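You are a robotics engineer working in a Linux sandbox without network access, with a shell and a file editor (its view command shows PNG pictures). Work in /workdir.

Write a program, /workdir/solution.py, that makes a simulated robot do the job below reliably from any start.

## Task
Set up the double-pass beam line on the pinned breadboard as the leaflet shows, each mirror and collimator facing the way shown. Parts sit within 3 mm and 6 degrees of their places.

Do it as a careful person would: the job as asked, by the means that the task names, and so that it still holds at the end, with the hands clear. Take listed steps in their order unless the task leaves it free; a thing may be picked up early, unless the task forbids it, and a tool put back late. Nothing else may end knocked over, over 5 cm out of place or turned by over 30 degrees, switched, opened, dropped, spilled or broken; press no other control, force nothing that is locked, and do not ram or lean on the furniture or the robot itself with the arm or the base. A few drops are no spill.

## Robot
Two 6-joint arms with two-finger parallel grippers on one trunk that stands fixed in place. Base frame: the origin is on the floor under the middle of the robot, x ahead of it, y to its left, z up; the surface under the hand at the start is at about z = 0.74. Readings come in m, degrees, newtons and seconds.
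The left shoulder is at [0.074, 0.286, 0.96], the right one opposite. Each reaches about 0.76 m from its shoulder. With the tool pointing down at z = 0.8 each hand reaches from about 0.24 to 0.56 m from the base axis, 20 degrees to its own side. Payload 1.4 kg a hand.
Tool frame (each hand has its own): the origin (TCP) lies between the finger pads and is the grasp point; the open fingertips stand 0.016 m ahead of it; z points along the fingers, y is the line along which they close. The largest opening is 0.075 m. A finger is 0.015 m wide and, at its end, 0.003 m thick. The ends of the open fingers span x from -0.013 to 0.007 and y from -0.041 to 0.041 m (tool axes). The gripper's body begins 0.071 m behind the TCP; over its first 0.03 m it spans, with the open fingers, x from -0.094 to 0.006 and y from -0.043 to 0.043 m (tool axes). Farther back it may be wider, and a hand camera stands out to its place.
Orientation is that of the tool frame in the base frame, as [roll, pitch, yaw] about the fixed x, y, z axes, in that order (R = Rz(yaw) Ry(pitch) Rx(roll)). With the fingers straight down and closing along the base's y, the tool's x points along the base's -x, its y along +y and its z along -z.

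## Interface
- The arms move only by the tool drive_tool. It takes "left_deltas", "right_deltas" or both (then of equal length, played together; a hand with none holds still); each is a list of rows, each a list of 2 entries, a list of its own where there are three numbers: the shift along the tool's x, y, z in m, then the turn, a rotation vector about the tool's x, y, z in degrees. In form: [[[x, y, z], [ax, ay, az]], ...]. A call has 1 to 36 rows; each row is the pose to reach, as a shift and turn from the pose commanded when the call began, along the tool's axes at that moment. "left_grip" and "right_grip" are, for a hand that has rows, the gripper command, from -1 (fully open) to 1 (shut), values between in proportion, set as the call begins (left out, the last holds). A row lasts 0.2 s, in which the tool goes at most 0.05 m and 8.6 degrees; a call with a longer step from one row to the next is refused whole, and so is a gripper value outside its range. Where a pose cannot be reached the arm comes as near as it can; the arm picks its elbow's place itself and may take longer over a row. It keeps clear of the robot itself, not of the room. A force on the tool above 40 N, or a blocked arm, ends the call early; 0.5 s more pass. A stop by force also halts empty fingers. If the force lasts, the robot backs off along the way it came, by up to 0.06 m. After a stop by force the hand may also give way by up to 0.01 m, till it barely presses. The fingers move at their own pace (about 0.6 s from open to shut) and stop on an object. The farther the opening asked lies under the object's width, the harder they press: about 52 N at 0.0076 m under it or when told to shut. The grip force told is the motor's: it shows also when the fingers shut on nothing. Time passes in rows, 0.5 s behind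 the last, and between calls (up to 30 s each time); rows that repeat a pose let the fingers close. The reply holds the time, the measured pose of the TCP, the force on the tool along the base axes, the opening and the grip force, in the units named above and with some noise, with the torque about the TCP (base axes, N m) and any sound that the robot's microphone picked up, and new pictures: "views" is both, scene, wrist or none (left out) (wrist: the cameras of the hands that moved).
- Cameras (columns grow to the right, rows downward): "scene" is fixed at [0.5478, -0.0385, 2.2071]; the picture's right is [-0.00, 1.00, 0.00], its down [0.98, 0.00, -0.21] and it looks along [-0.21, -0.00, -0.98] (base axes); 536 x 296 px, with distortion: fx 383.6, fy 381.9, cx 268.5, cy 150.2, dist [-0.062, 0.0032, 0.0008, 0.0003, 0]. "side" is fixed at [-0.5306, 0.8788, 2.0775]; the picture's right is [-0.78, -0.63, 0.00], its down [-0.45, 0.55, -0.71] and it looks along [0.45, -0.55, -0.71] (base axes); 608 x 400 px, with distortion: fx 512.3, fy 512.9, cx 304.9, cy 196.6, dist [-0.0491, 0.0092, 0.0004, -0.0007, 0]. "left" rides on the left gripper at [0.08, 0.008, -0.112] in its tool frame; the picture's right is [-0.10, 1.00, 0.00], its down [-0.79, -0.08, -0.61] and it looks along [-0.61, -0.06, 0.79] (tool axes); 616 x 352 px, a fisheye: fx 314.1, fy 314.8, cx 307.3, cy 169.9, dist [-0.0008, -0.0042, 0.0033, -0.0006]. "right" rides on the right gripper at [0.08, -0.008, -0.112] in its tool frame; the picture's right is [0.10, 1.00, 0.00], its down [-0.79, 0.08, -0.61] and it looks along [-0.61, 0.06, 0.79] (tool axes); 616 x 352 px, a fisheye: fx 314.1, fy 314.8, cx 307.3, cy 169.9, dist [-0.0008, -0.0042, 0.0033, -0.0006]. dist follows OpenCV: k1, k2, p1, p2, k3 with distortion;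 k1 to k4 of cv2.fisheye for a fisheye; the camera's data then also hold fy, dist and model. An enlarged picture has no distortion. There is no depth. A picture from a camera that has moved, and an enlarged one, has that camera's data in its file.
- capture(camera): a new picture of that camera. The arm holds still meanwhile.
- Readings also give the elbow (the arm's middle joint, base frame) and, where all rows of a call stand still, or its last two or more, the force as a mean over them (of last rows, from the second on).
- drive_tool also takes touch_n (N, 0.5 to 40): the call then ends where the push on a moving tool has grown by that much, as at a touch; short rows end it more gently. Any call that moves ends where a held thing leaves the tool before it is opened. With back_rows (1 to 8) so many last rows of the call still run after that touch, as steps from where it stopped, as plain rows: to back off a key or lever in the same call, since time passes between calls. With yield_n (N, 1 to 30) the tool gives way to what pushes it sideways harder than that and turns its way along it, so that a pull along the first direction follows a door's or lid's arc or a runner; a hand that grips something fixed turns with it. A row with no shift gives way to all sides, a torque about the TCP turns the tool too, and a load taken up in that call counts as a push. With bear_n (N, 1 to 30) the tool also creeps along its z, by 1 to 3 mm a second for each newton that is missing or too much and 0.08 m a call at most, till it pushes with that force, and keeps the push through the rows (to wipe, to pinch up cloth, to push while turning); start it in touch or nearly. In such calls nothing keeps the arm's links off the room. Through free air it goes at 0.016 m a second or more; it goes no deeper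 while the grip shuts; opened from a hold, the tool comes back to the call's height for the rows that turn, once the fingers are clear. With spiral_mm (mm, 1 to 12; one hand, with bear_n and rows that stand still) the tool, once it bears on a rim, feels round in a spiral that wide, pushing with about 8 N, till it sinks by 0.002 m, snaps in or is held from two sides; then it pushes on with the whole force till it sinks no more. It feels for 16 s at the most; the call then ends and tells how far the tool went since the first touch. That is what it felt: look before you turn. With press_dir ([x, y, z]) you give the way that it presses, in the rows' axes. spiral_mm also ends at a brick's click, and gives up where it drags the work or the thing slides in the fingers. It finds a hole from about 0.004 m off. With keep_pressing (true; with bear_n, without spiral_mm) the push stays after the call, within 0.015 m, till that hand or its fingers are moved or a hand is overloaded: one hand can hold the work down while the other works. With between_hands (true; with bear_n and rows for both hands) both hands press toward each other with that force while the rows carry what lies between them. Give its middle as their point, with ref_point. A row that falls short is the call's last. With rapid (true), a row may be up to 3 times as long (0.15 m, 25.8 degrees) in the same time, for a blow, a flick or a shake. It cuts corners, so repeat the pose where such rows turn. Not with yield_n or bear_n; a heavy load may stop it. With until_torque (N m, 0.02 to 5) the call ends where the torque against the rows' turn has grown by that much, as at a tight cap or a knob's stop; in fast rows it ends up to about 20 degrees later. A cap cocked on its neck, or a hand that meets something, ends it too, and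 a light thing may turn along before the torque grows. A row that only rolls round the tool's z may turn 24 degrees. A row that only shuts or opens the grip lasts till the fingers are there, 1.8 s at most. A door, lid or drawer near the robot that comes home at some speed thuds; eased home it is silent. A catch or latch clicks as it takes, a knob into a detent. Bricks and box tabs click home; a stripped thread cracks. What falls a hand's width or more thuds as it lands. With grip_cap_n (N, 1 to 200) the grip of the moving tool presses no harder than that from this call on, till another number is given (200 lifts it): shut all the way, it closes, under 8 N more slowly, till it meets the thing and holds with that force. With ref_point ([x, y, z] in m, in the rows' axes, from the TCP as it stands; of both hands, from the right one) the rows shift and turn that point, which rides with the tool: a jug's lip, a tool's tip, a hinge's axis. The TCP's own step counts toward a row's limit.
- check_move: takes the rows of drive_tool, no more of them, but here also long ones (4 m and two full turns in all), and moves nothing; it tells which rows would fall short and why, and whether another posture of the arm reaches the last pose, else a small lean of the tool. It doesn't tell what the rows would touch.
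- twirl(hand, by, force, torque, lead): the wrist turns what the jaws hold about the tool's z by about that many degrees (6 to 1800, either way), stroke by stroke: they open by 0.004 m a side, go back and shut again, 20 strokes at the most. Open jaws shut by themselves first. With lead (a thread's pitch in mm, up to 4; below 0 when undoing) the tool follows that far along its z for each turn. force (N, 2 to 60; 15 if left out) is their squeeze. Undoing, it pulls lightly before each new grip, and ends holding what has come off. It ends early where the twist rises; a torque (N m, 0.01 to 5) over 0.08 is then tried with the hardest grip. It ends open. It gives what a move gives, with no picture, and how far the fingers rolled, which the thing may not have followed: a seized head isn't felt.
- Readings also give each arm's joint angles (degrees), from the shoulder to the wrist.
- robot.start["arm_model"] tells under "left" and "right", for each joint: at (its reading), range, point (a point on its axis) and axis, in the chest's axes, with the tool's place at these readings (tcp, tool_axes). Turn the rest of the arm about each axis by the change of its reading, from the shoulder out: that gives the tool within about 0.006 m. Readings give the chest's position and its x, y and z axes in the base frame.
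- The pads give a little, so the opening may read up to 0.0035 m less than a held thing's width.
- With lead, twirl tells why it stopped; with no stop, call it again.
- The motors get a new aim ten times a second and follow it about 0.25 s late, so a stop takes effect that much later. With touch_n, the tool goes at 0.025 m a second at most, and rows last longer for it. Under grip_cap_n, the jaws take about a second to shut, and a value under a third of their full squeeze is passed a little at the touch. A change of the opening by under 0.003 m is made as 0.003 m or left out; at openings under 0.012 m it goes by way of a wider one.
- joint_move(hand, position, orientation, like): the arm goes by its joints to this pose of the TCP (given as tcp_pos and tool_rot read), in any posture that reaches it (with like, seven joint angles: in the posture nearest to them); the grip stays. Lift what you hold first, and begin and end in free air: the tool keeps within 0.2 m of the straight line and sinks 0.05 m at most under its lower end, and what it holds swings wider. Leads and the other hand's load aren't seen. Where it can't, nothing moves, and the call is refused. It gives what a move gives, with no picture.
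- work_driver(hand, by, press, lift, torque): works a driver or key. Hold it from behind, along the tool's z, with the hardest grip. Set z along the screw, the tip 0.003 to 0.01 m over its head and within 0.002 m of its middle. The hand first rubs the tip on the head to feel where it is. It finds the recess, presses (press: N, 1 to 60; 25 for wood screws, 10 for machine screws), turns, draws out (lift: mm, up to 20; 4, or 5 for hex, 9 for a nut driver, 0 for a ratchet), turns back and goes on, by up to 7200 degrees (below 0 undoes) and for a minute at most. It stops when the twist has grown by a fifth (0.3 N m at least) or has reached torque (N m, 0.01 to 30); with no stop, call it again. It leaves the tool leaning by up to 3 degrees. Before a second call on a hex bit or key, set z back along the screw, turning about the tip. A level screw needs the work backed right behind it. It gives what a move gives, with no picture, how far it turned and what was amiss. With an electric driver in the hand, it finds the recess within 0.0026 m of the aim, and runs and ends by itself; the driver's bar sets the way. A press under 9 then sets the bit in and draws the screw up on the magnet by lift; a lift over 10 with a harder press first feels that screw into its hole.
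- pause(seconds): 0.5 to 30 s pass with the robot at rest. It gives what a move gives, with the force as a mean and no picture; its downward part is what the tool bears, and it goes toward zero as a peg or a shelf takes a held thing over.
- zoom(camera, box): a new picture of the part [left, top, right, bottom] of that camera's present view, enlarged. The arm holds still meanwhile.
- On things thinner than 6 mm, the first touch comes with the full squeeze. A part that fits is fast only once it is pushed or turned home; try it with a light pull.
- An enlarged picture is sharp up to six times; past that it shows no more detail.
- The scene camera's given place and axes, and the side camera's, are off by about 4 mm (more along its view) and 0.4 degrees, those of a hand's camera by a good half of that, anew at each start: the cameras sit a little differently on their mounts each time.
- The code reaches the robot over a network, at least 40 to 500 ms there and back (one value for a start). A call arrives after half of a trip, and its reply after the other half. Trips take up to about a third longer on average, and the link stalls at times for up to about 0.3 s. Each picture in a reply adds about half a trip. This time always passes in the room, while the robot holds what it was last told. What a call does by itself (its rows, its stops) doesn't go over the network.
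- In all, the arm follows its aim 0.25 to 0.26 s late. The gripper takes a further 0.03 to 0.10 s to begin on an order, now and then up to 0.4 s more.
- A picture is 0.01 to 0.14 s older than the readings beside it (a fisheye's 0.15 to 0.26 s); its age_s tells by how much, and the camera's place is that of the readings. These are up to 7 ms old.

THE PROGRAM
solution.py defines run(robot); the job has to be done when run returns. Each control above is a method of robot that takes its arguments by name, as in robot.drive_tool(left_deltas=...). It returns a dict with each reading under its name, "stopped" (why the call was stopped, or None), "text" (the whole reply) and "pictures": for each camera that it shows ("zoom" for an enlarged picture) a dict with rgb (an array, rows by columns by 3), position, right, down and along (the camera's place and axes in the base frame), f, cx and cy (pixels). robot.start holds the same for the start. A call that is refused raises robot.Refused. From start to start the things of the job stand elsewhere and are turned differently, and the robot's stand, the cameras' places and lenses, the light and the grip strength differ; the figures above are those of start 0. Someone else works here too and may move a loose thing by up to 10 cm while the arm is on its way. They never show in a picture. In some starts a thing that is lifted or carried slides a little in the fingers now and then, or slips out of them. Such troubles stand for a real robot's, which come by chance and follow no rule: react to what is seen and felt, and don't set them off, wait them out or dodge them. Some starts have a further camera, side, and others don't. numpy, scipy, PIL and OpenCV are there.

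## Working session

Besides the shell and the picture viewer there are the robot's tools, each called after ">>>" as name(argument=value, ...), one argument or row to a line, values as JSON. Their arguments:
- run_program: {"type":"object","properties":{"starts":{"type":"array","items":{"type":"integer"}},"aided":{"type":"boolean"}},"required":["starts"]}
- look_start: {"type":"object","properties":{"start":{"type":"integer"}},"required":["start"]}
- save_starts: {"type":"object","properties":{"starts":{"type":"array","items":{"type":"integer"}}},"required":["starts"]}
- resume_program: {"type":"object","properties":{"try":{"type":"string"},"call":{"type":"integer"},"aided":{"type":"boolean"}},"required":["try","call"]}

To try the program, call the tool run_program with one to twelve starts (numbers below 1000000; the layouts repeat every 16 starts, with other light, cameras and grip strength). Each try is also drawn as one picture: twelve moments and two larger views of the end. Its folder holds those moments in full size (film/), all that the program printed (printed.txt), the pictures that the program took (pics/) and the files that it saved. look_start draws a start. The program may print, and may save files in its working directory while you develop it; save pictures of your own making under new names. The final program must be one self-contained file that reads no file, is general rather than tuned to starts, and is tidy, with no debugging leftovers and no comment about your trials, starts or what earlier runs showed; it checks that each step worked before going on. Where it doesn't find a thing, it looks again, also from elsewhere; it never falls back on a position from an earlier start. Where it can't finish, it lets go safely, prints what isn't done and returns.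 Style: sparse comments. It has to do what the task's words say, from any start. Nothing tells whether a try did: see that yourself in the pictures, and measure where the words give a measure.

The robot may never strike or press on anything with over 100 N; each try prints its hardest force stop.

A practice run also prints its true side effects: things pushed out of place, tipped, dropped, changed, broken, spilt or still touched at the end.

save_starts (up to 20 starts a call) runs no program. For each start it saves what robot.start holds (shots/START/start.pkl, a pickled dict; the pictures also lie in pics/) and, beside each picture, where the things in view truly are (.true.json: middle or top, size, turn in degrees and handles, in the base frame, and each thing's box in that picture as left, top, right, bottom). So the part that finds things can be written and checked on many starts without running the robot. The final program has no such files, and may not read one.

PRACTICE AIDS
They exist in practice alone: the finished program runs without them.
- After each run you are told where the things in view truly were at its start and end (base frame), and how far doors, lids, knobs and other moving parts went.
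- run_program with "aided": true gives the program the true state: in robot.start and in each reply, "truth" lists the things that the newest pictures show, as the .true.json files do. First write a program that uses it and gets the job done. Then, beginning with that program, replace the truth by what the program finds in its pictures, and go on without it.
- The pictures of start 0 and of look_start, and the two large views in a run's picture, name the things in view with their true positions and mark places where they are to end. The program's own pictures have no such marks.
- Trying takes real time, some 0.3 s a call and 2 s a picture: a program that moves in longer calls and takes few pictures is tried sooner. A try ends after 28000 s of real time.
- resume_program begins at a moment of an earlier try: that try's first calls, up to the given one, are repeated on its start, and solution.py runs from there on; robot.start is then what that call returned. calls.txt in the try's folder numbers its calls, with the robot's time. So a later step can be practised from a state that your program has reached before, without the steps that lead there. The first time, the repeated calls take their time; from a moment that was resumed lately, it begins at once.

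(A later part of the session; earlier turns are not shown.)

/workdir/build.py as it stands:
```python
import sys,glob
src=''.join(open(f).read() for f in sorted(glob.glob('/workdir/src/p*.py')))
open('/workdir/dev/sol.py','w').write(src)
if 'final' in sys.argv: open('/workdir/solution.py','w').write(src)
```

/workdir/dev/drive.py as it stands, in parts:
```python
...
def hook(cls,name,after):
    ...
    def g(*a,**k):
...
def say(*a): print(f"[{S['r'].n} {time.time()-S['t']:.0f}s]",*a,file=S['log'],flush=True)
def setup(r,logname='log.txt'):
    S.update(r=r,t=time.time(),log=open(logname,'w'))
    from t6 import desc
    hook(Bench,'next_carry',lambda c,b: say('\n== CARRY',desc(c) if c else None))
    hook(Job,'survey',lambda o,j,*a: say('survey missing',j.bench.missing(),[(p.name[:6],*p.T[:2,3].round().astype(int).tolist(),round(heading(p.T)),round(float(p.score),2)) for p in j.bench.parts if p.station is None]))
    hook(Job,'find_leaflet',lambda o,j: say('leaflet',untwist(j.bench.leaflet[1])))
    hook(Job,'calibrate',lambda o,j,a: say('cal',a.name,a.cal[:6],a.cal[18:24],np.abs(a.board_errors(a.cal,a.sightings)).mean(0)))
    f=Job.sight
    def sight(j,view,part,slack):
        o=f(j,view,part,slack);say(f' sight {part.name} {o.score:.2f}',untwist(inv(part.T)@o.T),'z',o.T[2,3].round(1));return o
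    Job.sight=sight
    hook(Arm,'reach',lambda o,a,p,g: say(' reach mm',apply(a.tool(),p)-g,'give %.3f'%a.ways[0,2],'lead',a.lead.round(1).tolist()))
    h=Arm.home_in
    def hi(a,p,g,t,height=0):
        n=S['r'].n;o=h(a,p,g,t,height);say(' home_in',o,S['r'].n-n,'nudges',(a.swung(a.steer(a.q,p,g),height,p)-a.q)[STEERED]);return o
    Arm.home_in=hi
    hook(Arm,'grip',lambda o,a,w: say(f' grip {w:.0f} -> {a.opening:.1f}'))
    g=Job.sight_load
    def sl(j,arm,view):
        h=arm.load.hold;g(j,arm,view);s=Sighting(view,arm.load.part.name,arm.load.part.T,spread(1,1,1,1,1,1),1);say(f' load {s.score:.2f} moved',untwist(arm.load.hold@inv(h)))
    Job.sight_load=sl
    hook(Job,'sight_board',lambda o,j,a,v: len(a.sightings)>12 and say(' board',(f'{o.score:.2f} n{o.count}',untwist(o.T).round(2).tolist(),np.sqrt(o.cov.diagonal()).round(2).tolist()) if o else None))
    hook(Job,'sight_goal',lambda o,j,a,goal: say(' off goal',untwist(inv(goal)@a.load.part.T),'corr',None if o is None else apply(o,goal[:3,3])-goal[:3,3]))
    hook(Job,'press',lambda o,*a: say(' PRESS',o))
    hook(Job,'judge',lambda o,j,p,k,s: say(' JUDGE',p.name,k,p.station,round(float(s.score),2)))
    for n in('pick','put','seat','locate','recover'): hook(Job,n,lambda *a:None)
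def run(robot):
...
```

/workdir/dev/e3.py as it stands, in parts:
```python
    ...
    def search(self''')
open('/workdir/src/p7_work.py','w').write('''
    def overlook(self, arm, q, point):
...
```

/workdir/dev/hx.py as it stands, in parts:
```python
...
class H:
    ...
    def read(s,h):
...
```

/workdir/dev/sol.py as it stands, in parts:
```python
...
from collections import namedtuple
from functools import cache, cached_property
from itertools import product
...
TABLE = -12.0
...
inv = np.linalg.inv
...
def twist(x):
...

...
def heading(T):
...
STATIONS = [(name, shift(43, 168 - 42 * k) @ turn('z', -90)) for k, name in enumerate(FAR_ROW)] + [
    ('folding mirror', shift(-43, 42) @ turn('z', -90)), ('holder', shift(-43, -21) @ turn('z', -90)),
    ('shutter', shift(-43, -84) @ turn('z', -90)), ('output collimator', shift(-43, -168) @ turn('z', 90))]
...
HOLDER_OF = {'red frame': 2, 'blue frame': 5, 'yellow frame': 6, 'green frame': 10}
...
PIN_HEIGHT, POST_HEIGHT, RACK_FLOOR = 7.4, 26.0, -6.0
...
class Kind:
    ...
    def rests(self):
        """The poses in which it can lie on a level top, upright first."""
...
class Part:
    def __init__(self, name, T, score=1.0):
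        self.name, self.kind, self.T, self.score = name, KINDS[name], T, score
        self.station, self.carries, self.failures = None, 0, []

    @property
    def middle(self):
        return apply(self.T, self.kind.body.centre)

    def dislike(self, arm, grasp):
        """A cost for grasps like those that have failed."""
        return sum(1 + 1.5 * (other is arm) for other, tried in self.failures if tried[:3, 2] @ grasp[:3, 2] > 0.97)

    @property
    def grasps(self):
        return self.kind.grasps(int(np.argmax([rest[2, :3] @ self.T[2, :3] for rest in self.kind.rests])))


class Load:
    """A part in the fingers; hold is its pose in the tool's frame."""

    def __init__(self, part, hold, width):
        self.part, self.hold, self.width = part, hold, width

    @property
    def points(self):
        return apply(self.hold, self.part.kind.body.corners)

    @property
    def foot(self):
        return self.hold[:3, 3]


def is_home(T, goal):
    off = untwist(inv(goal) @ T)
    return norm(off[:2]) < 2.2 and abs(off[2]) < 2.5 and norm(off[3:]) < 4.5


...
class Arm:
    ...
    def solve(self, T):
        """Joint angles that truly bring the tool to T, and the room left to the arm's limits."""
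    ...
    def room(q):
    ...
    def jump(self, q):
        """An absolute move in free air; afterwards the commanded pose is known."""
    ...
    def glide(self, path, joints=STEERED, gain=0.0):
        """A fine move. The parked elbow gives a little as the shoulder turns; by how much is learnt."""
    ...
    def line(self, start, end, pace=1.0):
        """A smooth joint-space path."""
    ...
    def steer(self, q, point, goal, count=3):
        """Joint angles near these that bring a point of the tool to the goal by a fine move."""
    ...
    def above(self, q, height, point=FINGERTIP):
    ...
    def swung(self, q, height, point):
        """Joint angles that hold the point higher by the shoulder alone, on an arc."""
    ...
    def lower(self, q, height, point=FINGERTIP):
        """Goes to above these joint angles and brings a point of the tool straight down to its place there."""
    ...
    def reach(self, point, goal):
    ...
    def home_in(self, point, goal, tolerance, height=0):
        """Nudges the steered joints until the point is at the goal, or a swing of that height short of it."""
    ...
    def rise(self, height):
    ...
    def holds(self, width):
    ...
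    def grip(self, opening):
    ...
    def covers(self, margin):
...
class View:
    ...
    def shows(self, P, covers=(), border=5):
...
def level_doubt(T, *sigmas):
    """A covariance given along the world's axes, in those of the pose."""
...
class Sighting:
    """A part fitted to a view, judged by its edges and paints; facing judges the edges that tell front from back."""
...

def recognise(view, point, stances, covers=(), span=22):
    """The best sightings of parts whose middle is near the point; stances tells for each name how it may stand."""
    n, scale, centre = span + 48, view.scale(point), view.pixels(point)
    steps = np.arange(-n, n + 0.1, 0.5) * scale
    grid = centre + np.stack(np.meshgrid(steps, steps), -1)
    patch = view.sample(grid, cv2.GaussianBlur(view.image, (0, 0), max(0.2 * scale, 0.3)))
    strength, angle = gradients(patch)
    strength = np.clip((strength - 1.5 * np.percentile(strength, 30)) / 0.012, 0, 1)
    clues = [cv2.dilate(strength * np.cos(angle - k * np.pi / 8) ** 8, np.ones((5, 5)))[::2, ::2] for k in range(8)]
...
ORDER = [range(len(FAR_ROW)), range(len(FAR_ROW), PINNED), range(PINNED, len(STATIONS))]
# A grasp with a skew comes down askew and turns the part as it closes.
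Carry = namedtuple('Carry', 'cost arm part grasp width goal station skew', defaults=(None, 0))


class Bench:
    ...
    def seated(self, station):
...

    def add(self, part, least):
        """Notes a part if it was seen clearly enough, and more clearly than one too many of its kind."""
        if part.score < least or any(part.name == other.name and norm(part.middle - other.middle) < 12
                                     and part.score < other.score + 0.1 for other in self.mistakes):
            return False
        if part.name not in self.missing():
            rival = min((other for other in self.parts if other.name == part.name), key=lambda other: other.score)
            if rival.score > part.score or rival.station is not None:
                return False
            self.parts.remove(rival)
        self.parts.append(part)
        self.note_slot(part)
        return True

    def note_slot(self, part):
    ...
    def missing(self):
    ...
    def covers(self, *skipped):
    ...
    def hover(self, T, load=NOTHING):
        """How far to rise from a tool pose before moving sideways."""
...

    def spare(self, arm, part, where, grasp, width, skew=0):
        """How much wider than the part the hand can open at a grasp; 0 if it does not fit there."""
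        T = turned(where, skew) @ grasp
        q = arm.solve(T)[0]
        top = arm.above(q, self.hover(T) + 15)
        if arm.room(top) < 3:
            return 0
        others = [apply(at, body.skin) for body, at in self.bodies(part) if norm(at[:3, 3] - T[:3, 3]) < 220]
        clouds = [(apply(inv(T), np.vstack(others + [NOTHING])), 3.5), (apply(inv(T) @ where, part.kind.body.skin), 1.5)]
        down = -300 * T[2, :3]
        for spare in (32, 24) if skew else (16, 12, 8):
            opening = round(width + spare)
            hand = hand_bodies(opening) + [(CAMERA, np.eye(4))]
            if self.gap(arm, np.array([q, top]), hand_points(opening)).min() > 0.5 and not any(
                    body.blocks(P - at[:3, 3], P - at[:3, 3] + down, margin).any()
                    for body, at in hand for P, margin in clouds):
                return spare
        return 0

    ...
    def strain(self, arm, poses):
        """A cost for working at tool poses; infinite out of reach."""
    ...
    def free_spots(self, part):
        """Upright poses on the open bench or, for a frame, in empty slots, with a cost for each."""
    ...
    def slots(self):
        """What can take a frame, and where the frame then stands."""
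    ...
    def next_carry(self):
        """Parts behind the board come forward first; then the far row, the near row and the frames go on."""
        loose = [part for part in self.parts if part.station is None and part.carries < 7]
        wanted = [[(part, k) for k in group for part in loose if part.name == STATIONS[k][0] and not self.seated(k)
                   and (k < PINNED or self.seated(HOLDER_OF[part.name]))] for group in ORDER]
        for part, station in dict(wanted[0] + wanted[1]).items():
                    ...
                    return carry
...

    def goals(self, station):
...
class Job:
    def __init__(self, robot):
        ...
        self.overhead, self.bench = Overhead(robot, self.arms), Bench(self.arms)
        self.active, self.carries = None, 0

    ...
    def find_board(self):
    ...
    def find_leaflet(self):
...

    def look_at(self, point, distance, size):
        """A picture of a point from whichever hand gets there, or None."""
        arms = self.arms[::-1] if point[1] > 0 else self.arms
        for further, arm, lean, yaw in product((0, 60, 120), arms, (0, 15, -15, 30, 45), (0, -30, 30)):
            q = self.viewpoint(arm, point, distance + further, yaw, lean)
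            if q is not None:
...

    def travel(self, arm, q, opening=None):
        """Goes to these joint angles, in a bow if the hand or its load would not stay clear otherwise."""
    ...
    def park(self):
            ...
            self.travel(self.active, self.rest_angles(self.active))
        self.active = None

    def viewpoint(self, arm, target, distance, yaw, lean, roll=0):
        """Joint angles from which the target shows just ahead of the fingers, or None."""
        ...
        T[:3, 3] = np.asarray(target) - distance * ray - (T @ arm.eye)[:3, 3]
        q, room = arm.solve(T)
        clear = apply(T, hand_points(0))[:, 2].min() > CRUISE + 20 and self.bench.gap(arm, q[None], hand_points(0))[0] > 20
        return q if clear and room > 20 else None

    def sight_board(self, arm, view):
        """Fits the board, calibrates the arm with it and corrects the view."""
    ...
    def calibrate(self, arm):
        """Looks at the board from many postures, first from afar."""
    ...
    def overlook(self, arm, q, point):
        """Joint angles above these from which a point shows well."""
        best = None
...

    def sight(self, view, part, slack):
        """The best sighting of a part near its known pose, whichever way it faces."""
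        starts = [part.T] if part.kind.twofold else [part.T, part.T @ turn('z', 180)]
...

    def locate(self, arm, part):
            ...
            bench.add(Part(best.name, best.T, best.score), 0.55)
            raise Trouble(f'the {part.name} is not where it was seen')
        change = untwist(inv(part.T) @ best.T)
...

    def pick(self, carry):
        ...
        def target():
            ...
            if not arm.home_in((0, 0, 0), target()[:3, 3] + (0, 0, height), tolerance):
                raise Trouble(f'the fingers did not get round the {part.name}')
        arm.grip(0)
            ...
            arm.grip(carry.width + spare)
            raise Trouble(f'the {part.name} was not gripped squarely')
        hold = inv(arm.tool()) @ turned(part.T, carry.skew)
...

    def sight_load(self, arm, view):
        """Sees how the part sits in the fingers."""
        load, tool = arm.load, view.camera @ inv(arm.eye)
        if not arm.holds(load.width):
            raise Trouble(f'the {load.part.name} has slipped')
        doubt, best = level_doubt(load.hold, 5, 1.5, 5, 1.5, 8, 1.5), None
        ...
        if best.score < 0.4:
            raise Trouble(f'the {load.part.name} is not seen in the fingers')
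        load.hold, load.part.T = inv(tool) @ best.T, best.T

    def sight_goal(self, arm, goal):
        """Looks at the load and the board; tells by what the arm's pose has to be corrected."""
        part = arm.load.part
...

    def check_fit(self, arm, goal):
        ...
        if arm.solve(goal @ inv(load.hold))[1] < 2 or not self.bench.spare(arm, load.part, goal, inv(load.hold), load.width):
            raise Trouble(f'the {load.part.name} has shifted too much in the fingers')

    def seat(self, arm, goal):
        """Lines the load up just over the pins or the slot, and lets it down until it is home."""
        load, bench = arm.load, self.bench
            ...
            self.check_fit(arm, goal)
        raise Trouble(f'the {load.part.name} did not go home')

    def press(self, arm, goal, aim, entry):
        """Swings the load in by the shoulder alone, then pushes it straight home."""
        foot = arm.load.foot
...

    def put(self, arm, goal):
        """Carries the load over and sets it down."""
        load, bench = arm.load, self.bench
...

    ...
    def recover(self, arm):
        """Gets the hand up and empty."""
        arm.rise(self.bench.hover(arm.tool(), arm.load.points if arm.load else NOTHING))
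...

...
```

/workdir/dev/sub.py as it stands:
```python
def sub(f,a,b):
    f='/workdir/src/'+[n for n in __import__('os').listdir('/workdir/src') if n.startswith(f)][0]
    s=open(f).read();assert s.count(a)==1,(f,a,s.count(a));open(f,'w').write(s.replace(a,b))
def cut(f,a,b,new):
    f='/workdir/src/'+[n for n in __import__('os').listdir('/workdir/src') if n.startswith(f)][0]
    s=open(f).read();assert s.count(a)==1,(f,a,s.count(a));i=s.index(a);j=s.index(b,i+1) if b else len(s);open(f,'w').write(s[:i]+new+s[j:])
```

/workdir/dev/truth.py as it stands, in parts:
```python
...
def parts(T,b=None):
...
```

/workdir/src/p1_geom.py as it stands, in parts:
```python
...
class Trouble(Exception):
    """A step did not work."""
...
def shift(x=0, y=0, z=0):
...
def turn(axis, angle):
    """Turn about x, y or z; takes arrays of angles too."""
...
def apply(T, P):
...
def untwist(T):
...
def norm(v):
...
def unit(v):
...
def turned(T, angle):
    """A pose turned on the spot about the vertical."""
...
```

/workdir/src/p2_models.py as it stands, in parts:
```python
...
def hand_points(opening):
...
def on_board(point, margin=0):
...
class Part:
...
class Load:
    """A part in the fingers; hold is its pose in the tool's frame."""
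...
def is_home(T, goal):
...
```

```bash
cd /workdir; cp -r src src_v2; cat > src/p7_work.py <<'EOF'


    def overlook(self, arm, q, point):
        """Joint angles above these from which a point shows well."""
        best = None
        for nod in range(0, 40, 3):
            look = q + (0, 0, 0, nod, 0, 0)
            look = arm.above(look, self.bench.hover(arm.tool(look)))
            if nod and (arm.room(look) < 6 or self.bench.gap(arm, look[None], hand_points(60))[0] < 5):
                break
            best, seen = look, apply(inv(arm.tool(look) @ arm.eye), point)
            if -seen[1] < 0.3 * seen[2]:
                break
        return best

    def sight(self, view, part, slack):
        """The best sighting of a part near its known pose, whichever way it faces."""
        def attempt(T, *sigmas):
            doubt = level_doubt(T, slack, slack, *sigmas, 2 * slack)
            return Sighting(view, part.name, T, doubt, slack, self.bench.covers(part))

        ways = [part] if part.kind.twofold else [part, Part(part.name, part.T @ turn('z', 180))]
        return max((likelier(attempt(way.settled, 0.6, 0.2, 0.2), attempt(way.T, 3, 2, 2)) for way in ways),
                   key=lambda sighting: sighting.score + sighting.facing)

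    def locate(self, arm, part):
        """Looks at a loose part and tells how far it is from where it was thought. If not there, it is struck off."""
        bench, view = self.bench, arm.look(280, part.middle)
        best = self.sight(view, part, 4)
        if best.score < 0.6:
            names = {other.name for other in bench.parts if other.station is None} | set(bench.missing())
            stances = {name: bench.stances(name, part.middle, name == part.name) for name in sorted(names)}
            for found in recognise(view, part.middle, stances, bench.covers(part))[:1]:
                best = likelier(best, likelier(self.sight(view, Part(found.name, found.T), 2, part), found), 0)
        if best.score < 0.45 or best.name != part.name:
            bench.parts.remove(part)
            bench.mistakes.append(part)
            bench.add(Part(best.name, best.T, best.score), 0.55)
            raise Trouble(f'the {part.name} is not where it was seen')
        change = untwist(inv(part.T) @ best.T)
        part.T, part.score = best.T, max(best.score, part.score)
        bench.note_slot(part)
        return max(norm(change[:3]), norm(change[3:]))

    def approach(self, carry):
        """Poises the open fingers just over the part and tells how far; None if the carry no longer suits it."""
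        arm, part, bench = carry.arm, carry.part, self.bench
        spare = bench.spare(arm, part, part.T, carry.grasp, carry.width, carry.skew)
        self.travel(arm, self.overlook(arm, arm.solve(carry.target)[0], part.middle), carry.width + spare)
        arm.jump(arm.command)
        for look in range(4):
            change = self.locate(arm, part)
            if change > 12 or bench.spare(arm, part, part.T, carry.grasp, carry.width, carry.skew, 1.5) < spare:
                return None
            top = max(apply(part.T, part.kind.body.corners)[:, 2].max() + 5, 48)
            over = top - apply(carry.target, hand_points(round(arm.opening)))[:, 2].min()
            if look and change < 3.5:
                return over
            if look:
                arm.rise(bench.hover(arm.tool()))
            arm.lower(arm.above(arm.solve(carry.target)[0], over), bench.hover(carry.target) - over)

    def pick(self, carry):
        """Takes the part up; False if the carry has to be planned anew."""
        arm, part = carry.arm, carry.part
        if (over := self.approach(carry)) is None:
            self.lift(arm)
            return False
        opening, spot = arm.opening, carry.target[:3, 3]
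        there = arm.home_in((0, 0, 0), spot + (0, 0, over), (0.5, 0.4, 0.4))
        if there:
            arm.reach((0, 0, 0), spot)
        if not there or not arm.home_in((0, 0, 0), spot, (0.2, 0.3, 0.3)):
            raise Trouble(f'the fingers did not get round the {part.name}')
        arm.grip(0)
        if not arm.holds(carry.width):
            arm.grip(opening)
            raise Trouble(f'the {part.name} was not gripped squarely')
        arm.load = Load(part, inv(arm.tool()) @ turned(part.T, carry.skew), carry.grasp, carry.width)
        self.lift(arm)
        return True

    def lift(self, arm):
        arm.rise(self.bench.hover(arm.tool(), arm.load.points if arm.load else NOTHING))

    def sight_load(self, arm, view):
        """Sees how the part sits in the fingers."""
        load, tool = arm.load, view.camera @ inv(arm.eye)
        if not arm.holds(load.width):
            raise Trouble(f'the {load.part.name} has slipped')
        doubt = level_doubt(load.first, 0.7, 0.7, 0.7, 0.5, 0.25, 0.4)
        best = firm = Sighting(view, load.part.name, tool @ load.first, doubt, 3)
        doubt = level_doubt(load.hold, 5, 1.5, 5, 1.5, 8, 1.5)
        for x, z, angle in sorted(product((0, -6, 6), (0, -5, 5, 10), (0, -12, 12, -25, 25)), key=norm):
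            start = tool @ shift(x, 0, z) @ turn('y', angle) @ load.hold
            best = likelier(best, Sighting(view, load.part.name, start, doubt, 3))
            if best.score > min(0.65, load.score - 0.05):
                break
        if best.score < 0.4:
            raise Trouble(f'the {load.part.name} is not seen in the fingers')
        load.hold, load.part.T, load.score = inv(tool) @ best.T, best.T, best.score
        if best is not firm:
            load.first = load.hold

    def sight_goal(self, arm, goal):
        """Looks at the load and the board; tells by what the arm's pose has to be corrected."""
        part = arm.load.part
        view = arm.look(280, apply(arm.tool() @ arm.load.hold, (0, 0, 10)))
        self.sight_load(arm, view)
        self.sight_board(arm, view)
        correction = view.camera @ inv(arm.tool() @ arm.eye)
        for holder, slot in self.bench.slots():
            if norm(slot[:3, 3] - goal[:3, 3]) < 5:
                doubt = level_doubt(holder.T, 0.6, 0.6, 0.1, 0.1, 0.1, 1)
                sighting = Sighting(view, holder.name, holder.T, doubt, 1.5, self.bench.covers(holder))
                if sighting.score > 0.45:
                    correction = holder.T @ inv(sighting.T) @ correction
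        part.T = correction @ arm.tool() @ arm.load.hold
        return correction

    def spare(self, arm, goal):
        load = arm.load
        return self.bench.spare(arm, load.part, goal, inv(load.hold), load.width, 0, 2.5)

    def seat(self, arm, goal):
        """Lines the load up just over the pins or the slot, and lets it down until it is home."""
        load, bench = arm.load, self.bench
        entry = POST_HEIGHT if load.part.name in HOLDER_OF else PIN_HEIGHT
        # The camera judges least well along its view, so further tries vary the aim that way.
        along = unit((goal @ inv(load.hold))[:3, 0] * (1, 1, 0))
        variations, correction = [0, 0, 1.2, -1.2, 2.2, -2.2], np.eye(4)
        for attempt in range(9):
            wanted = shift(*(variations[0] * along + (0, 0, entry))) @ goal
            q = arm.swung(arm.solve(inv(correction) @ wanted @ inv(load.hold))[0], 6, load.foot)
            arm.lower(q, bench.hover(arm.tool(q), load.points), load.foot)
            for look in range(4):
                correction = self.sight_goal(arm, goal)
                aim = inv(correction) @ wanted
                there = arm.steer(arm.q, load.foot, aim[:3, 3])
                askew = untwist(inv(aim) @ arm.tool(there) @ load.hold)[3:]
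                if max(norm(askew[:2]) / 2.5, abs(askew[2]) / 1.5) > 1 + attempt / 6:
                    break
                if look and (abs(there - arm.q)[3:5] < 0.2 + 0.03 * look).all():
                    if self.press(arm, goal, aim, entry):
                        return
                    variations.append(variations.pop(0))
                    break
                arm.home_in(load.foot, aim[:3, 3], (0.35, 0.12, 0.14), 6)
            self.lift(arm)
            if not self.spare(arm, goal):
                break
        raise Trouble(f'the {load.part.name} did not go home')

    def press(self, arm, goal, aim, entry):
        """Swings the load in by the shoulder alone, then pushes it straight home."""
        foot = arm.load.foot
        inside = arm.swung(arm.q, aim[2, 3] - 2 - apply(arm.tool(), foot)[2], foot)
        home = arm.above(inside, -entry - 1, foot)
        arm.glide(list(np.linspace(arm.q, inside, 9)[1:]) + arm.line(inside, home, 0.25))
        self.sight_goal(arm, goal)
        return is_home(arm.load.part.T, goal, 1.4)

    def put(self, arm, goal):
        """Carries the load over and sets it down."""
        load, bench = arm.load, self.bench
        T = goal @ inv(load.hold)
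        self.travel(arm, arm.above(arm.solve(T)[0], bench.hover(T, load.points)))
        self.sight_load(arm, arm.look(280, apply(arm.tool() @ load.hold, (0, 0, 10))))
        if not self.spare(arm, goal):
            raise Trouble(f'the {load.part.name} has shifted too much in the fingers')
        if on_board(goal[:3, 3]):
            self.seat(arm, goal)
        else:
            self.set_down(arm, goal)
        self.let_go(arm, goal)

    def set_down(self, arm, goal):
        T = shift(z=-3) @ goal @ inv(arm.load.hold)
        arm.lower(arm.solve(T)[0], self.bench.hover(T, arm.load.points), arm.load.foot)

    def let_go(self, arm, goal):
        arm.grip(arm.load.width + np.clip(self.spare(arm, goal), 8, 12))
        arm.load.part.T, arm.load = goal, None
        self.lift(arm)

    def put_aside(self, arm):
        """Sets the load down on a free spot, upright if the hand can do that."""
        load, bench = arm.load, self.bench
        upright, crowding = bench.free_spots(load.part)
        for rest in load.part.kind.rests:
            spots = upright @ rest
            costs = crowding + bench.strain(arm, spots @ inv(load.hold)) + norm(spots[:, :3, 3] - arm.tool()[:3, 3]) / 600
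            for k in np.argsort(costs)[:150]:
                if np.isfinite(costs[k]) and self.spare(arm, spots[k]):
                    return self.put(arm, spots[k])
        self.travel(arm, arm.above(arm.solve(load.source @ inv(load.hold))[0], CRUISE))
        self.set_down(arm, load.source)
        self.let_go(arm, load.source)

    def recover(self, arm):
        """Gets the hand up and empty."""
        if arm.load and not arm.holds(arm.load.width):
            self.bench.parts.remove(arm.load.part)
            arm.load = None
        self.lift(arm)
        if arm.stopped:
            arm.jump(arm.q)
        if arm.load:
            self.put_aside(arm)

    def attempt(self, step, *arguments):
        """Takes a step and tells whether it went through; if not, the hand is brought back to a safe state."""
        for tries in range(5):
            try:
                self.recover(self.active) if tries else step(*arguments)
                return not tries
            except Trouble as trouble:
                print(trouble)
        raise Trouble(f'the {self.active.name} arm cannot get clear')

    def judge(self, view, part, station):
        """Notes whether a part sits at its station; False if the view does not show it well."""
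        sighting = self.sight(view, part, 2)
        home = [goal for goal in self.bench.goals(station) if is_home(sighting.T, goal)]
        if sighting.score > 0.45:
            part.T, part.station = (home[0], station) if home else (sighting.T, None)
            part.score = 1.0 if home else sighting.score
        return sighting.score > 0.45

    def confirm(self, part, station, view=None):
        """Checks that a part sits at its station, from further sides if need be."""
        shown = False
        for yaw in (None, 0, -40, 40):
            if yaw is not None or not view:
                view = self.look_at(part.middle, 210, 280, yaw or 0)
            if view:
                self.sight_board(self.active, view)
                shown |= self.judge(view, part, station)
            if shown and (part.station is not None or yaw is not None):
                return
        self.bench.parts.remove(part)

    def perform(self, carry):
        arm, part = carry.arm, carry.part
        if self.pick(carry):
            self.put(arm, carry.goal)
            if carry.station is not None:
                self.travel(arm, self.overlook(arm, arm.above(arm.q, -30), part.middle))
                self.confirm(part, carry.station, arm.look(280, part.middle))

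    def inspect(self):
        """Checks once more all parts that have been set."""
        bench = self.bench
        unchecked = [part for station in range(len(STATIONS)) if (part := bench.seated(station))]
        while unchecked:
            view = self.look_at(unchecked[0].middle, 230, 280)
            if view and self.sight_board(self.active, view):
                for part in [part for part in unchecked if view.shows(apply(part.T, part.kind.body.corners)).all()]:
                    sighting = self.sight(view, part, 2)
                    if sighting.score > 0.55 and is_home(sighting.T, part.T):
                        unchecked.remove(part)

    def work(self):
        bench = self.bench
        self.find_board()
        for arm in self.arms:
            self.calibrate(arm)
        self.find_leaflet()
        for _ in range(4):
            self.attempt(self.survey)
            for _ in range(45):
                if not (carry := bench.next_carry()):
                    break
                carry.part.carries += 1
                if not self.attempt(self.perform, carry):
                    carry.part.failures.append((carry.arm, carry.grasp))
                if carry.part not in bench.parts:
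                    self.attempt(self.survey, carry.part.middle)
            if self.attempt(self.inspect) and not bench.undone():
                return
EOF
```

```text
(no output)
```

```bash
cd /workdir/dev; cat > ed.py <<'EOF'
from sub import *
sub('p7','''            for found in recognise(view, part.middle, stances, bench.covers(part))[:1]:
                best = likelier(best, likelier(self.sight(view, Part(found.name, found.T), 2, part), found), 0)
''','''            for found in recognise(view, part.middle, stances, bench.covers(part))[:1]:
                best = likelier(best, found)
''')
cut('p7','        doubt = level_doubt(load.first','    def sight_goal','''        doubt = level_doubt(load.anchor, 0.7, 0.7, 0.7, 0.5, 0.25, 0.4)
        best = Sighting(view, load.part.name, tool @ load.anchor, doubt, 3)
        if best.score < load.score - 0.1 or norm(untwist(inv(tool @ load.anchor) @ best.T)[:3]) > 2.2:
            doubt = level_doubt(load.hold, 5, 1.5, 5, 1.5, 8, 1.5)
            for x, z, angle in sorted(product((0, -6, 6), (0, -5, 5, 10), (0, -12, 12, -25, 25)), key=norm):
                start = tool @ shift(x, 0, z) @ turn('y', angle) @ load.hold
                best = likelier(best, Sighting(view, load.part.name, start, doubt, 3))
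                if best.score > load.score - 0.04:
                    break
            if best.score < 0.4:
                raise Trouble(f'the {load.part.name} is not seen in the fingers')
            load.anchor = inv(tool) @ best.T
        load.hold, load.part.T, load.score = inv(tool) @ best.T, best.T, max(best.score, 0.6)

''')
cut('p7','        while unchecked:','    def work','''        while unchecked:
            first = unchecked.pop(0)
            view = self.look_at(first.middle, 230, 280)
            self.confirm(first, first.station, view)
            for part in [part for part in unchecked if view and view.shows(apply(part.T, part.kind.body.corners)).all()]:
                sighting = self.sight(view, part, 2)
                if sighting.score > 0.55 and is_home(sighting.T, part.T):
                    unchecked.remove(part)

''')
open('/workdir/src/p7_work.py','a').write('''
    def finish(self):
        """Lets go, takes the hands away and tells what is not done."""
        arm = self.active
        if arm and arm.load:
            with suppress(Trouble):
                lowest = min(apply(arm.tool(), arm.load.points), key=lambda point: point[2])
                arm.rise((0 if on_board(lowest) else TABLE) - lowest[2])
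            with suppress(Trouble):
                self.let_go(arm, arm.tool() @ arm.load.hold)
        with suppress(Trouble):
            self.park()
        for name, T in self.bench.undone():
            print(f'not done: the {name} at x {T[0, 3]:.0f}, y {T[1, 3]:.0f} mm on the breadboard')


def run(robot):
    job = Job(robot)
    try:
        job.work()
    except Trouble as trouble:
        print(trouble)
    job.finish()
''')
sub('p1','from functools','from contextlib import suppress\nfrom functools')
cut('p2','    @property\n    def grasps(self):','    @property\n    def points','''    @property
    def rest(self):
        return int(np.argmax([rest[2, :3] @ self.T[2, :3] for rest in self.kind.rests]))

    @property
    def grasps(self):
        return self.kind.grasps(self.rest)

    @property
    def settled(self):
        """The nearest pose in which it rests on the bench, on the board or in a slot."""
        rest = self.kind.rests[self.rest]
        T = self.T @ inv(rest)
        top, slot = (0, 8) if on_board(self.middle) else (TABLE, RACK_FLOOR)
        slotted = self.name in HOLDER_OF and not self.rest and T[2, 3] > (top + slot) / 2
        return shift(*T[:2, 3], slot if slotted else top) @ turn('z', heading(T)) @ rest


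class Load:
    """A part in the fingers; hold is its pose in the tool's frame, anchor the one it had since it last slid."""

    def __init__(self, part, hold, grasp, width):
        self.part, self.source, self.width, self.score = part, part.T, width, 0.6
        # The pads centre the part and set it square to them.
        self.hold = self.anchor = twist(untwist(hold @ grasp) * (1, 0, 1, 0, 1, 0)) @ inv(grasp)

''')
cut('p2','def is_home',None,'''def is_home(T, goal, leeway=1.0):
    off = untwist(inv(goal) @ T) / leeway
    return norm(off[:2]) < 2.2 and abs(off[2]) < 2.5 and norm(off[3:]) < 4.5


''')
sub('p4b','def recognise(','''def likelier(expected, other):
    return other if other.score > expected.score + 0.03 else expected


def recognise(''')
sub('p5','''# A grasp with a skew comes down askew and turns the part as it closes.
Carry = namedtuple('Carry', 'cost arm part grasp width goal station skew', defaults=(None, 0))
''','''

class Carry(namedtuple('Carry', 'cost arm part grasp width goal station skew', defaults=(None, 0))):
    """With a skew, the fingers come down askew and turn the part as they close."""

    @property
    def target(self):
        return turned(self.part.T, self.skew) @ self.grasp
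''')
sub('p5','''    def add(self, part''','''    def undone(self):
        return [station for k, station in enumerate(STATIONS) if not self.seated(k)]

    def add(self, part''')
sub('p5','grasp, width, skew=0):','grasp, width, skew=0, slack=0):')
sub('p5','''        q = arm.solve(T)[0]
        top = arm.above(q, self.hover(T) + 15)
        if arm.room(top) < 3:
''','''        q, room = arm.solve(T)
        top = arm.above(q, self.hover(T) + 15)
        if min(room, arm.room(top)) < 3 - slack:
''')
sub('p5','.min() > 0.5 and not any(','.min() > 0.5 - slack and not any(')
sub('p5','+ down, margin).any()','+ down, margin - slack).any()')
sub('p5','part.carries < 7','part.carries < 10')
sub('p6','self.active, self.carries = None, 0','self.active = None')
sub('p6','def look_at(self, point, distance, size):','def look_at(self, point, distance, size, yaw=0):')
sub('p6','''        for further, arm, lean, yaw in product((0, 60, 120), arms, (0, 15, -15, 30, 45), (0, -30, 30)):
            q = self.viewpoint(arm, point, distance + further, yaw, lean)''','''        for further, arm, lean, more in product((0, 60, 120), arms, (0, 15, -15, 30, 45), (0, -30, 30)):
            q = self.viewpoint(arm, point, distance + further, yaw + more, lean)''')
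EOF
python3 ed.py; cat > ed.py <<'EOF'
s=open('drive.py').read()
a=s.index("    g=Job.sight_load");b=s.index("    hook(Job,'sight_board'")
s=s[:a]+'''    g=Job.sight_load
    def sl(j,arm,view):
        L=arm.load;an=L.anchor;tool=view.camera@inv(arm.eye);g(j,arm,view);s=Sighting(view,L.part.name,L.part.T,level_doubt(L.hold,5,1.5,5,1.5,8,1.5),2)
        def d(h): return np.r_[h[:3,3]-an[:3,3],untwist(h@inv(an))[3:]].round(1).tolist()
        say(f' load {L.score:.2f}',d(L.hold),'SLID' if L.anchor is not an else '',f'free {s.score:.2f}',d(inv(tool)@s.T))
    Job.sight_load=sl
'''+s[b:]
s=s.replace("""    hook(Job,'judge',lambda o,j,p,k,s: say(' JUDGE',p.name,k,p.station,round(float(s.score),2)))
    for n in('pick','put','seat','locate','recover')""","""    hook(Job,'judge',lambda o,j,v,p,k: say(' JUDGE',p.name,k,p.station,o))
    hook(Job,'inspect',lambda o,j: say('INSPECTED undone',[n for n,_ in j.bench.undone()]))
    for n in('perform','recover','work')""")
s=s.replace("""'give %.3f'%a.ways[0,2],'lead',a.lead.round(1).tolist()""","""'give %.3f'%a.ways[0,2]""")
open('drive.py','w').write(s)
EOF
python3 ed.py; python3 ../build.py; export OMP_NUM_THREADS=1 OPENBLAS_NUM_THREADS=1; python3 -m pyflakes sol.py 2>/dev/null; awk 'length>120{print NR": "length}' sol.py; time python3 t6.py 5 12; cat ../solution.py
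```

```text
410: 122
1147: 127
1193: 121
1244: 124
1268: 121
1367: 121
1403: 122
1408: 123
1433: 123
1655: 122
1722: 121
5 [558. -60.] 22 carries 25 s holder>None l c3.8 tilt55/55 w14 room23/37 skew30; input co>None l c2.3 tilt35/35 w30 room30/51; splitter>None r c3.1 tilt5/5 w24 room64/54; iris>None l c1.8 tilt15/15 w7 room33/90; end mirr>None l c3.5 tilt10/10 w28 room69/60 LEFT []
12 [458. -60.] 17 carries 30 s  LEFT []
import sys; sys.path.insert(0,'/workdir/dev')
from drive import run
real	0m55.674s
user	0m55.173s
sys	0m0.107s
```

>>> run_program(
  starts=[44,35,37,40],
)

```text
start 44: the program ran to its end; ended at 1908 s after 846 calls; force stops 1, the hardest at 40 N; side effects: none; picture: runs/020_start44/film.png
truly, at the start (base frame, m): input collimator middle [0.598, 0.168, 0.763], turned -19.0 degrees; isolator middle [0.295, 0.003, 0.762], turned 146.0 degrees; splitter block middle [0.447, 0.282, 0.762], turned -89.0 degrees; modulator middle [0.289, -0.209, 0.766], turned 11.0 degrees; iris mount middle [0.227, 0.143, 0.767], turned 154.0 degrees; end mirror middle [0.324, 0.104, 0.763], turned -94.0 degrees; folding mirror middle [0.245, -0.282, 0.763], turned 105.0 degrees; shutter block middle [0.353, 0.325, 0.763], turned 78.0 degrees; output collimator middle [0.561, -0.315, 0.763], turned 119.0 degrees; slotted holder middle [0.388, 0.187, 0.757], turned -175.0 degrees; slotted holder middle [0.274, 0.262, 0.757], turned -55.0 degrees; slotted holder middle [0.458, 0.2, 0.757], turned -26.0 degrees; slotted holder middle [0.326, -0.297, 0.757], turned -11.0 degrees; half-wave plate middle [0.489, -0.374, 0.77], turned -90.0 degrees; framed lens middle [0.489, -0.326, 0.77], turned -90.0 degrees; quarter-wave plate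 middle [0.417, -0.326, 0.77], turned -90.0 degrees
truly, at the end (base frame, m): input collimator middle [0.501, 0.112, 0.775], turned -90.0 degrees; isolator middle [0.501, 0.066, 0.774], turned -90.0 degrees; splitter block middle [0.501, -0.018, 0.774], turned -91.0 degrees; modulator middle [0.501, -0.06, 0.778], turned -90.0 degrees; iris mount middle [0.501, -0.186, 0.779], turned -90.0 degrees; end mirror middle [0.501, -0.23, 0.775], turned -90.0 degrees; folding mirror middle [0.415, -0.014, 0.775], turned -90.0 degrees; shutter block middle [0.415, -0.144, 0.775], turned 90.0 degrees; output collimator middle [0.415, -0.232, 0.775], turned 90.0 degrees; slotted holder middle [0.501, -0.144, 0.769], turned 90.0 degrees; slotted holder middle [0.415, -0.081, 0.769], turned -90.0 degrees; slotted holder middle [0.501, 0.024, 0.769], turned -91.0 degrees; slotted holder middle [0.501, -0.102, 0.769], turned 90.0 degrees; half-wave plate middle [0.494, 0.024, 0.797], turned -91.0 degrees; framed lens middle [0.489, -0.326, 0.77], turned -90.0 degrees; quarter-wave plate middle [0.417, -0.326, 0.77], turned -90.0 degrees
the right arm was stopped: out of reach
the red frame did not go home
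the right arm was stopped: stopped in row 17 (right hand): the force on the tool passed its limit at 40 N (the readings are from after the stop); the commanded pose is now the measured one
the red frame did not go home
the red frame did not go home
the red frame is not seen in the fingers
the right arm cannot get clear
not done: the red frame at x 43, y 84 mm on the breadboard
not done: the blue frame at x 43, y -42 mm on the breadboard
not done: the yellow frame at x 43, y -84 mm on the breadboard
not done: the green frame at x -43, y -21 mm on the breadboard

start 35: the program ran to its end; ended at 2061 s after 969 calls; force stops 0; side effects: none; picture: runs/020_start35/film.png
truly, at the start (base frame, m): input collimator middle [0.578, 0.104, 0.763], turned -88.0 degrees; isolator middle [0.296, -0.358, 0.762], turned 41.0 degrees; splitter block middle [0.236, -0.145, 0.762], turned 149.0 degrees; modulator middle [0.313, -0.178, 0.766], turned 106.0 degrees; iris mount middle [0.254, 0.004, 0.767], turned 126.0 degrees; end mirror middle [0.476, 0.129, 0.763], turned 75.0 degrees; folding mirror middle [0.257, -0.427, 0.763], turned 74.0 degrees; shutter block middle [0.311, 0.173, 0.763], turned 178.0 degrees; output collimator middle [0.291, -0.275, 0.763], turned -143.0 degrees; slotted holder middle [0.559, -0.217, 0.757], turned 175.0 degrees; slotted holder middle [0.478, 0.205, 0.757], turned -112.0 degrees; slotted holder middle [0.331, 0.076, 0.757], turned -101.0 degrees; slotted holder middle [0.371, 0.168, 0.757], turned -4.0 degrees; half-wave plate middle [0.489, -0.424, 0.77], turned -90.0 degrees; framed lens middle [0.489, -0.376, 0.77], turned -90.0 degrees; quarter-wave plate middle [0.417, -0.376, 0.77], turned -90.0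 degrees
truly, at the end (base frame, m): input collimator middle [0.501, 0.062, 0.775], turned -90.0 degrees; isolator middle [0.501, 0.016, 0.774], turned 90.0 degrees; splitter block middle [0.501, -0.068, 0.774], turned 90.0 degrees; modulator middle [0.501, -0.11, 0.778], turned 90.0 degrees; iris mount middle [0.501, -0.236, 0.779], turned 90.0 degrees; end mirror middle [0.501, -0.28, 0.775], turned -90.0 degrees; folding mirror middle [0.257, -0.427, 0.763], turned 74.0 degrees; shutter block middle [0.415, -0.194, 0.775], turned 90.0 degrees; output collimator middle [0.415, -0.282, 0.775], turned 90.0 degrees; slotted holder middle [0.501, -0.152, 0.769], turned 91.0 degrees; slotted holder middle [0.415, -0.131, 0.769], turned 90.0 degrees; slotted holder middle [0.501, -0.194, 0.769], turned -89.0 degrees; slotted holder middle [0.501, -0.026, 0.769], turned -91.0 degrees; half-wave plate middle [0.494, -0.026, 0.797], turned -91.0 degrees; framed lens middle [0.489, -0.376, 0.77], turned -90.0 degrees; quarter-wave plate middle [0.417, -0.376, 0.77], turned -90.0 degrees
the end mirror is not seen in the fingers
the fingers did not get round the folding mirror
the fingers did not get round the folding mirror
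the fingers did not get round the folding mirror
the fingers did not get round the folding mirror
the fingers did not get round the folding mirror
the fingers did not get round the folding mirror
the fingers did not get round the folding mirror
the fingers did not get round the folding mirror
the fingers did not get round the folding mirror
the fingers did not get round the folding mirror
the red frame did not go home
the red frame did not go home
the red frame is not seen in the fingers
the red frame is not seen in the fingers
the red frame is not seen in the fingers
the right arm cannot get clear
not done: the folding mirror at x -43, y 42 mm on the breadboard
not done: the red frame at x 43, y 84 mm on the breadboard
not done: the blue frame at x 43, y -42 mm on the breadboard
not done: the yellow frame at x 43, y -84 mm on the breadboard
not done: the green frame at x -43, y -21 mm on the breadboard

start 37: the program ran to its end; ended at 2552 s after 1103 calls; force stops 0; side effects: none; picture: runs/020_start37/film.png
truly, at the start (base frame, m): input collimator middle [0.643, 0.183, 0.763], turned 134.0 degrees; isolator middle [0.377, -0.109, 0.762], turned 100.0 degrees; splitter block middle [0.327, 0.025, 0.762], turned -112.0 degrees; modulator middle [0.327, -0.26, 0.766], turned 127.0 degrees; iris mount middle [0.585, 0.245, 0.767], turned 93.0 degrees; end mirror middle [0.471, 0.204, 0.763], turned 105.0 degrees; folding mirror middle [0.434, -0.333, 0.763], turned -36.0 degrees; shutter block middle [0.396, 0.21, 0.763], turned -27.0 degrees; output collimator middle [0.406, -0.172, 0.763], turned 120.0 degrees; slotted holder middle [0.558, 0.183, 0.757], turned 89.0 degrees; slotted holder middle [0.751, 0.181, 0.757], turned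 60.0 degrees; slotted holder middle [0.39, 0.298, 0.757], turned 88.0 degrees; slotted holder middle [0.412, -0.021, 0.757], turned -137.0 degrees; half-wave plate middle [0.589, -0.374, 0.77], turned -90.0 degrees; framed lens middle [0.589, -0.326, 0.77], turned -90.0 degrees; quarter-wave plate middle [0.517, -0.326, 0.77], turned -90.0 degrees
truly, at the end (base frame, m): input collimator middle [0.601, 0.112, 0.775], turned -90.0 degrees; isolator middle [0.601, 0.066, 0.774], turned 90.0 degrees; splitter block middle [0.601, -0.018, 0.774], turned -90.0 degrees; modulator middle [0.601, -0.06, 0.778], turned 90.0 degrees; iris mount middle [0.601, -0.186, 0.779], turned -90.0 degrees; end mirror middle [0.601, -0.23, 0.775], turned -90.0 degrees; folding mirror middle [0.515, -0.014, 0.775], turned -90.0 degrees; shutter block middle [0.515, -0.144, 0.775], turned -90.0 degrees; output collimator middle [0.515, -0.232, 0.775], turned 90.0 degrees; slotted holder middle [0.601, 0.024, 0.769], turned 89.0 degrees; slotted holder middle [0.515, -0.081, 0.769], turned -90.0 degrees; slotted holder middle [0.601, -0.102, 0.769], turned 90.0 degrees; slotted holder middle [0.601, -0.144, 0.769], turned -91.0 degrees; half-wave plate middle [0.601, 0.024, 0.784], turned -91.0 degrees; framed lens middle [0.589, -0.326, 0.77], turned -90.0 degrees; quarter-wave plate middle [0.517, -0.326, 0.77], turned -90.0 degrees
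the holder has shifted too much in the fingers
the holder did not go home
the red frame is not seen in the fingers
the red frame is not seen in the fingers
the red frame is not seen in the fingers
the red frame is not seen in the fingers
the red frame is not seen in the fingers
the right arm cannot get clear
not done: the red frame at x 43, y 84 mm on the breadboard
not done: the blue frame at x 43, y -42 mm on the breadboard
not done: the yellow frame at x 43, y -84 mm on the breadboard
not done: the green frame at x -43, y -21 mm on the breadboard

start 40: the program ran to its end; ended at 1983 s after 906 calls; force stops 0; side effects: none; picture: runs/020_start40/film.png
truly, at the start (base frame, m): input collimator middle [0.518, 0.397, 0.763], turned 83.0 degrees; isolator middle [0.439, 0.04, 0.762], turned -175.0 degrees; splitter block middle [0.326, 0.149, 0.762], turned -39.0 degrees; modulator middle [0.431, 0.19, 0.766], turned 63.0 degrees; iris mount middle [0.36, -0.086, 0.767], turned 162.0 degrees; end mirror middle [0.376, 0.33, 0.763], turned 90.0 degrees; folding mirror middle [0.657, -0.193, 0.763], turned -145.0 degrees; shutter block middle [0.357, 0.059, 0.763], turned 71.0 degrees; output collimator middle [0.678, -0.096, 0.763], turned -23.0 degrees; slotted holder middle [0.618, 0.31, 0.757], turned -84.0 degrees; slotted holder middle [0.504, 0.318, 0.757], turned -168.0 degrees; slotted holder middle [0.648, 0.38, 0.757], turned 46.0 degrees; slotted holder middle [0.444, 0.269, 0.757], turned 89.0 degrees; half-wave plate middle [0.589, -0.274, 0.77], turned -90.0 degrees; framed lens middle [0.589, -0.226, 0.77], turned -90.0 degrees; quarter-wave plate middle [0.517, -0.226, 0.77], turned -90.0 degrees
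truly, at the end (base frame, m): input collimator middle [0.601, 0.212, 0.775], turned -90.0 degrees; isolator middle [0.601, 0.166, 0.774], turned -90.0 degrees; splitter block middle [0.601, 0.082, 0.774], turned -90.0 degrees; modulator middle [0.601, 0.04, 0.778], turned 90.0 degrees; iris mount middle [0.601, -0.086, 0.779], turned 90.0 degrees; end mirror middle [0.601, -0.13, 0.775], turned -90.0 degrees; folding mirror middle [0.515, 0.086, 0.775], turned -90.0 degrees; shutter block middle [0.515, -0.044, 0.775], turned 90.0 degrees; output collimator middle [0.515, -0.132, 0.775], turned 90.0 degrees; slotted holder middle [0.601, -0.002, 0.769], turned -90.0 degrees; slotted holder middle [0.601, 0.124, 0.769], turned -90.0 degrees; slotted holder middle [0.515, 0.019, 0.769], turned -90.0 degrees; slotted holder middle [0.601, -0.044, 0.769], turned 90.0 degrees; half-wave plate middle [0.521, -0.002, 0.771], turned 23.0 degrees; framed lens middle [0.589, -0.226, 0.77], turned -90.0 degrees; quarter-wave plate middle [0.517, -0.226, 0.77], turned -90.0 degrees
the holder is not where it was seen
the red frame is not seen in the fingers
the red frame is not seen in the fingers
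the red frame did not go home
the red frame did not go home
the red frame did not go home
the right arm cannot get clear
not done: the red frame at x 43, y 84 mm on the breadboard
not done: the blue frame at x 43, y -42 mm on the breadboard
not done: the yellow frame at x 43, y -84 mm on the breadboard
not done: the green frame at x -43, y -21 mm on the breadboard
```

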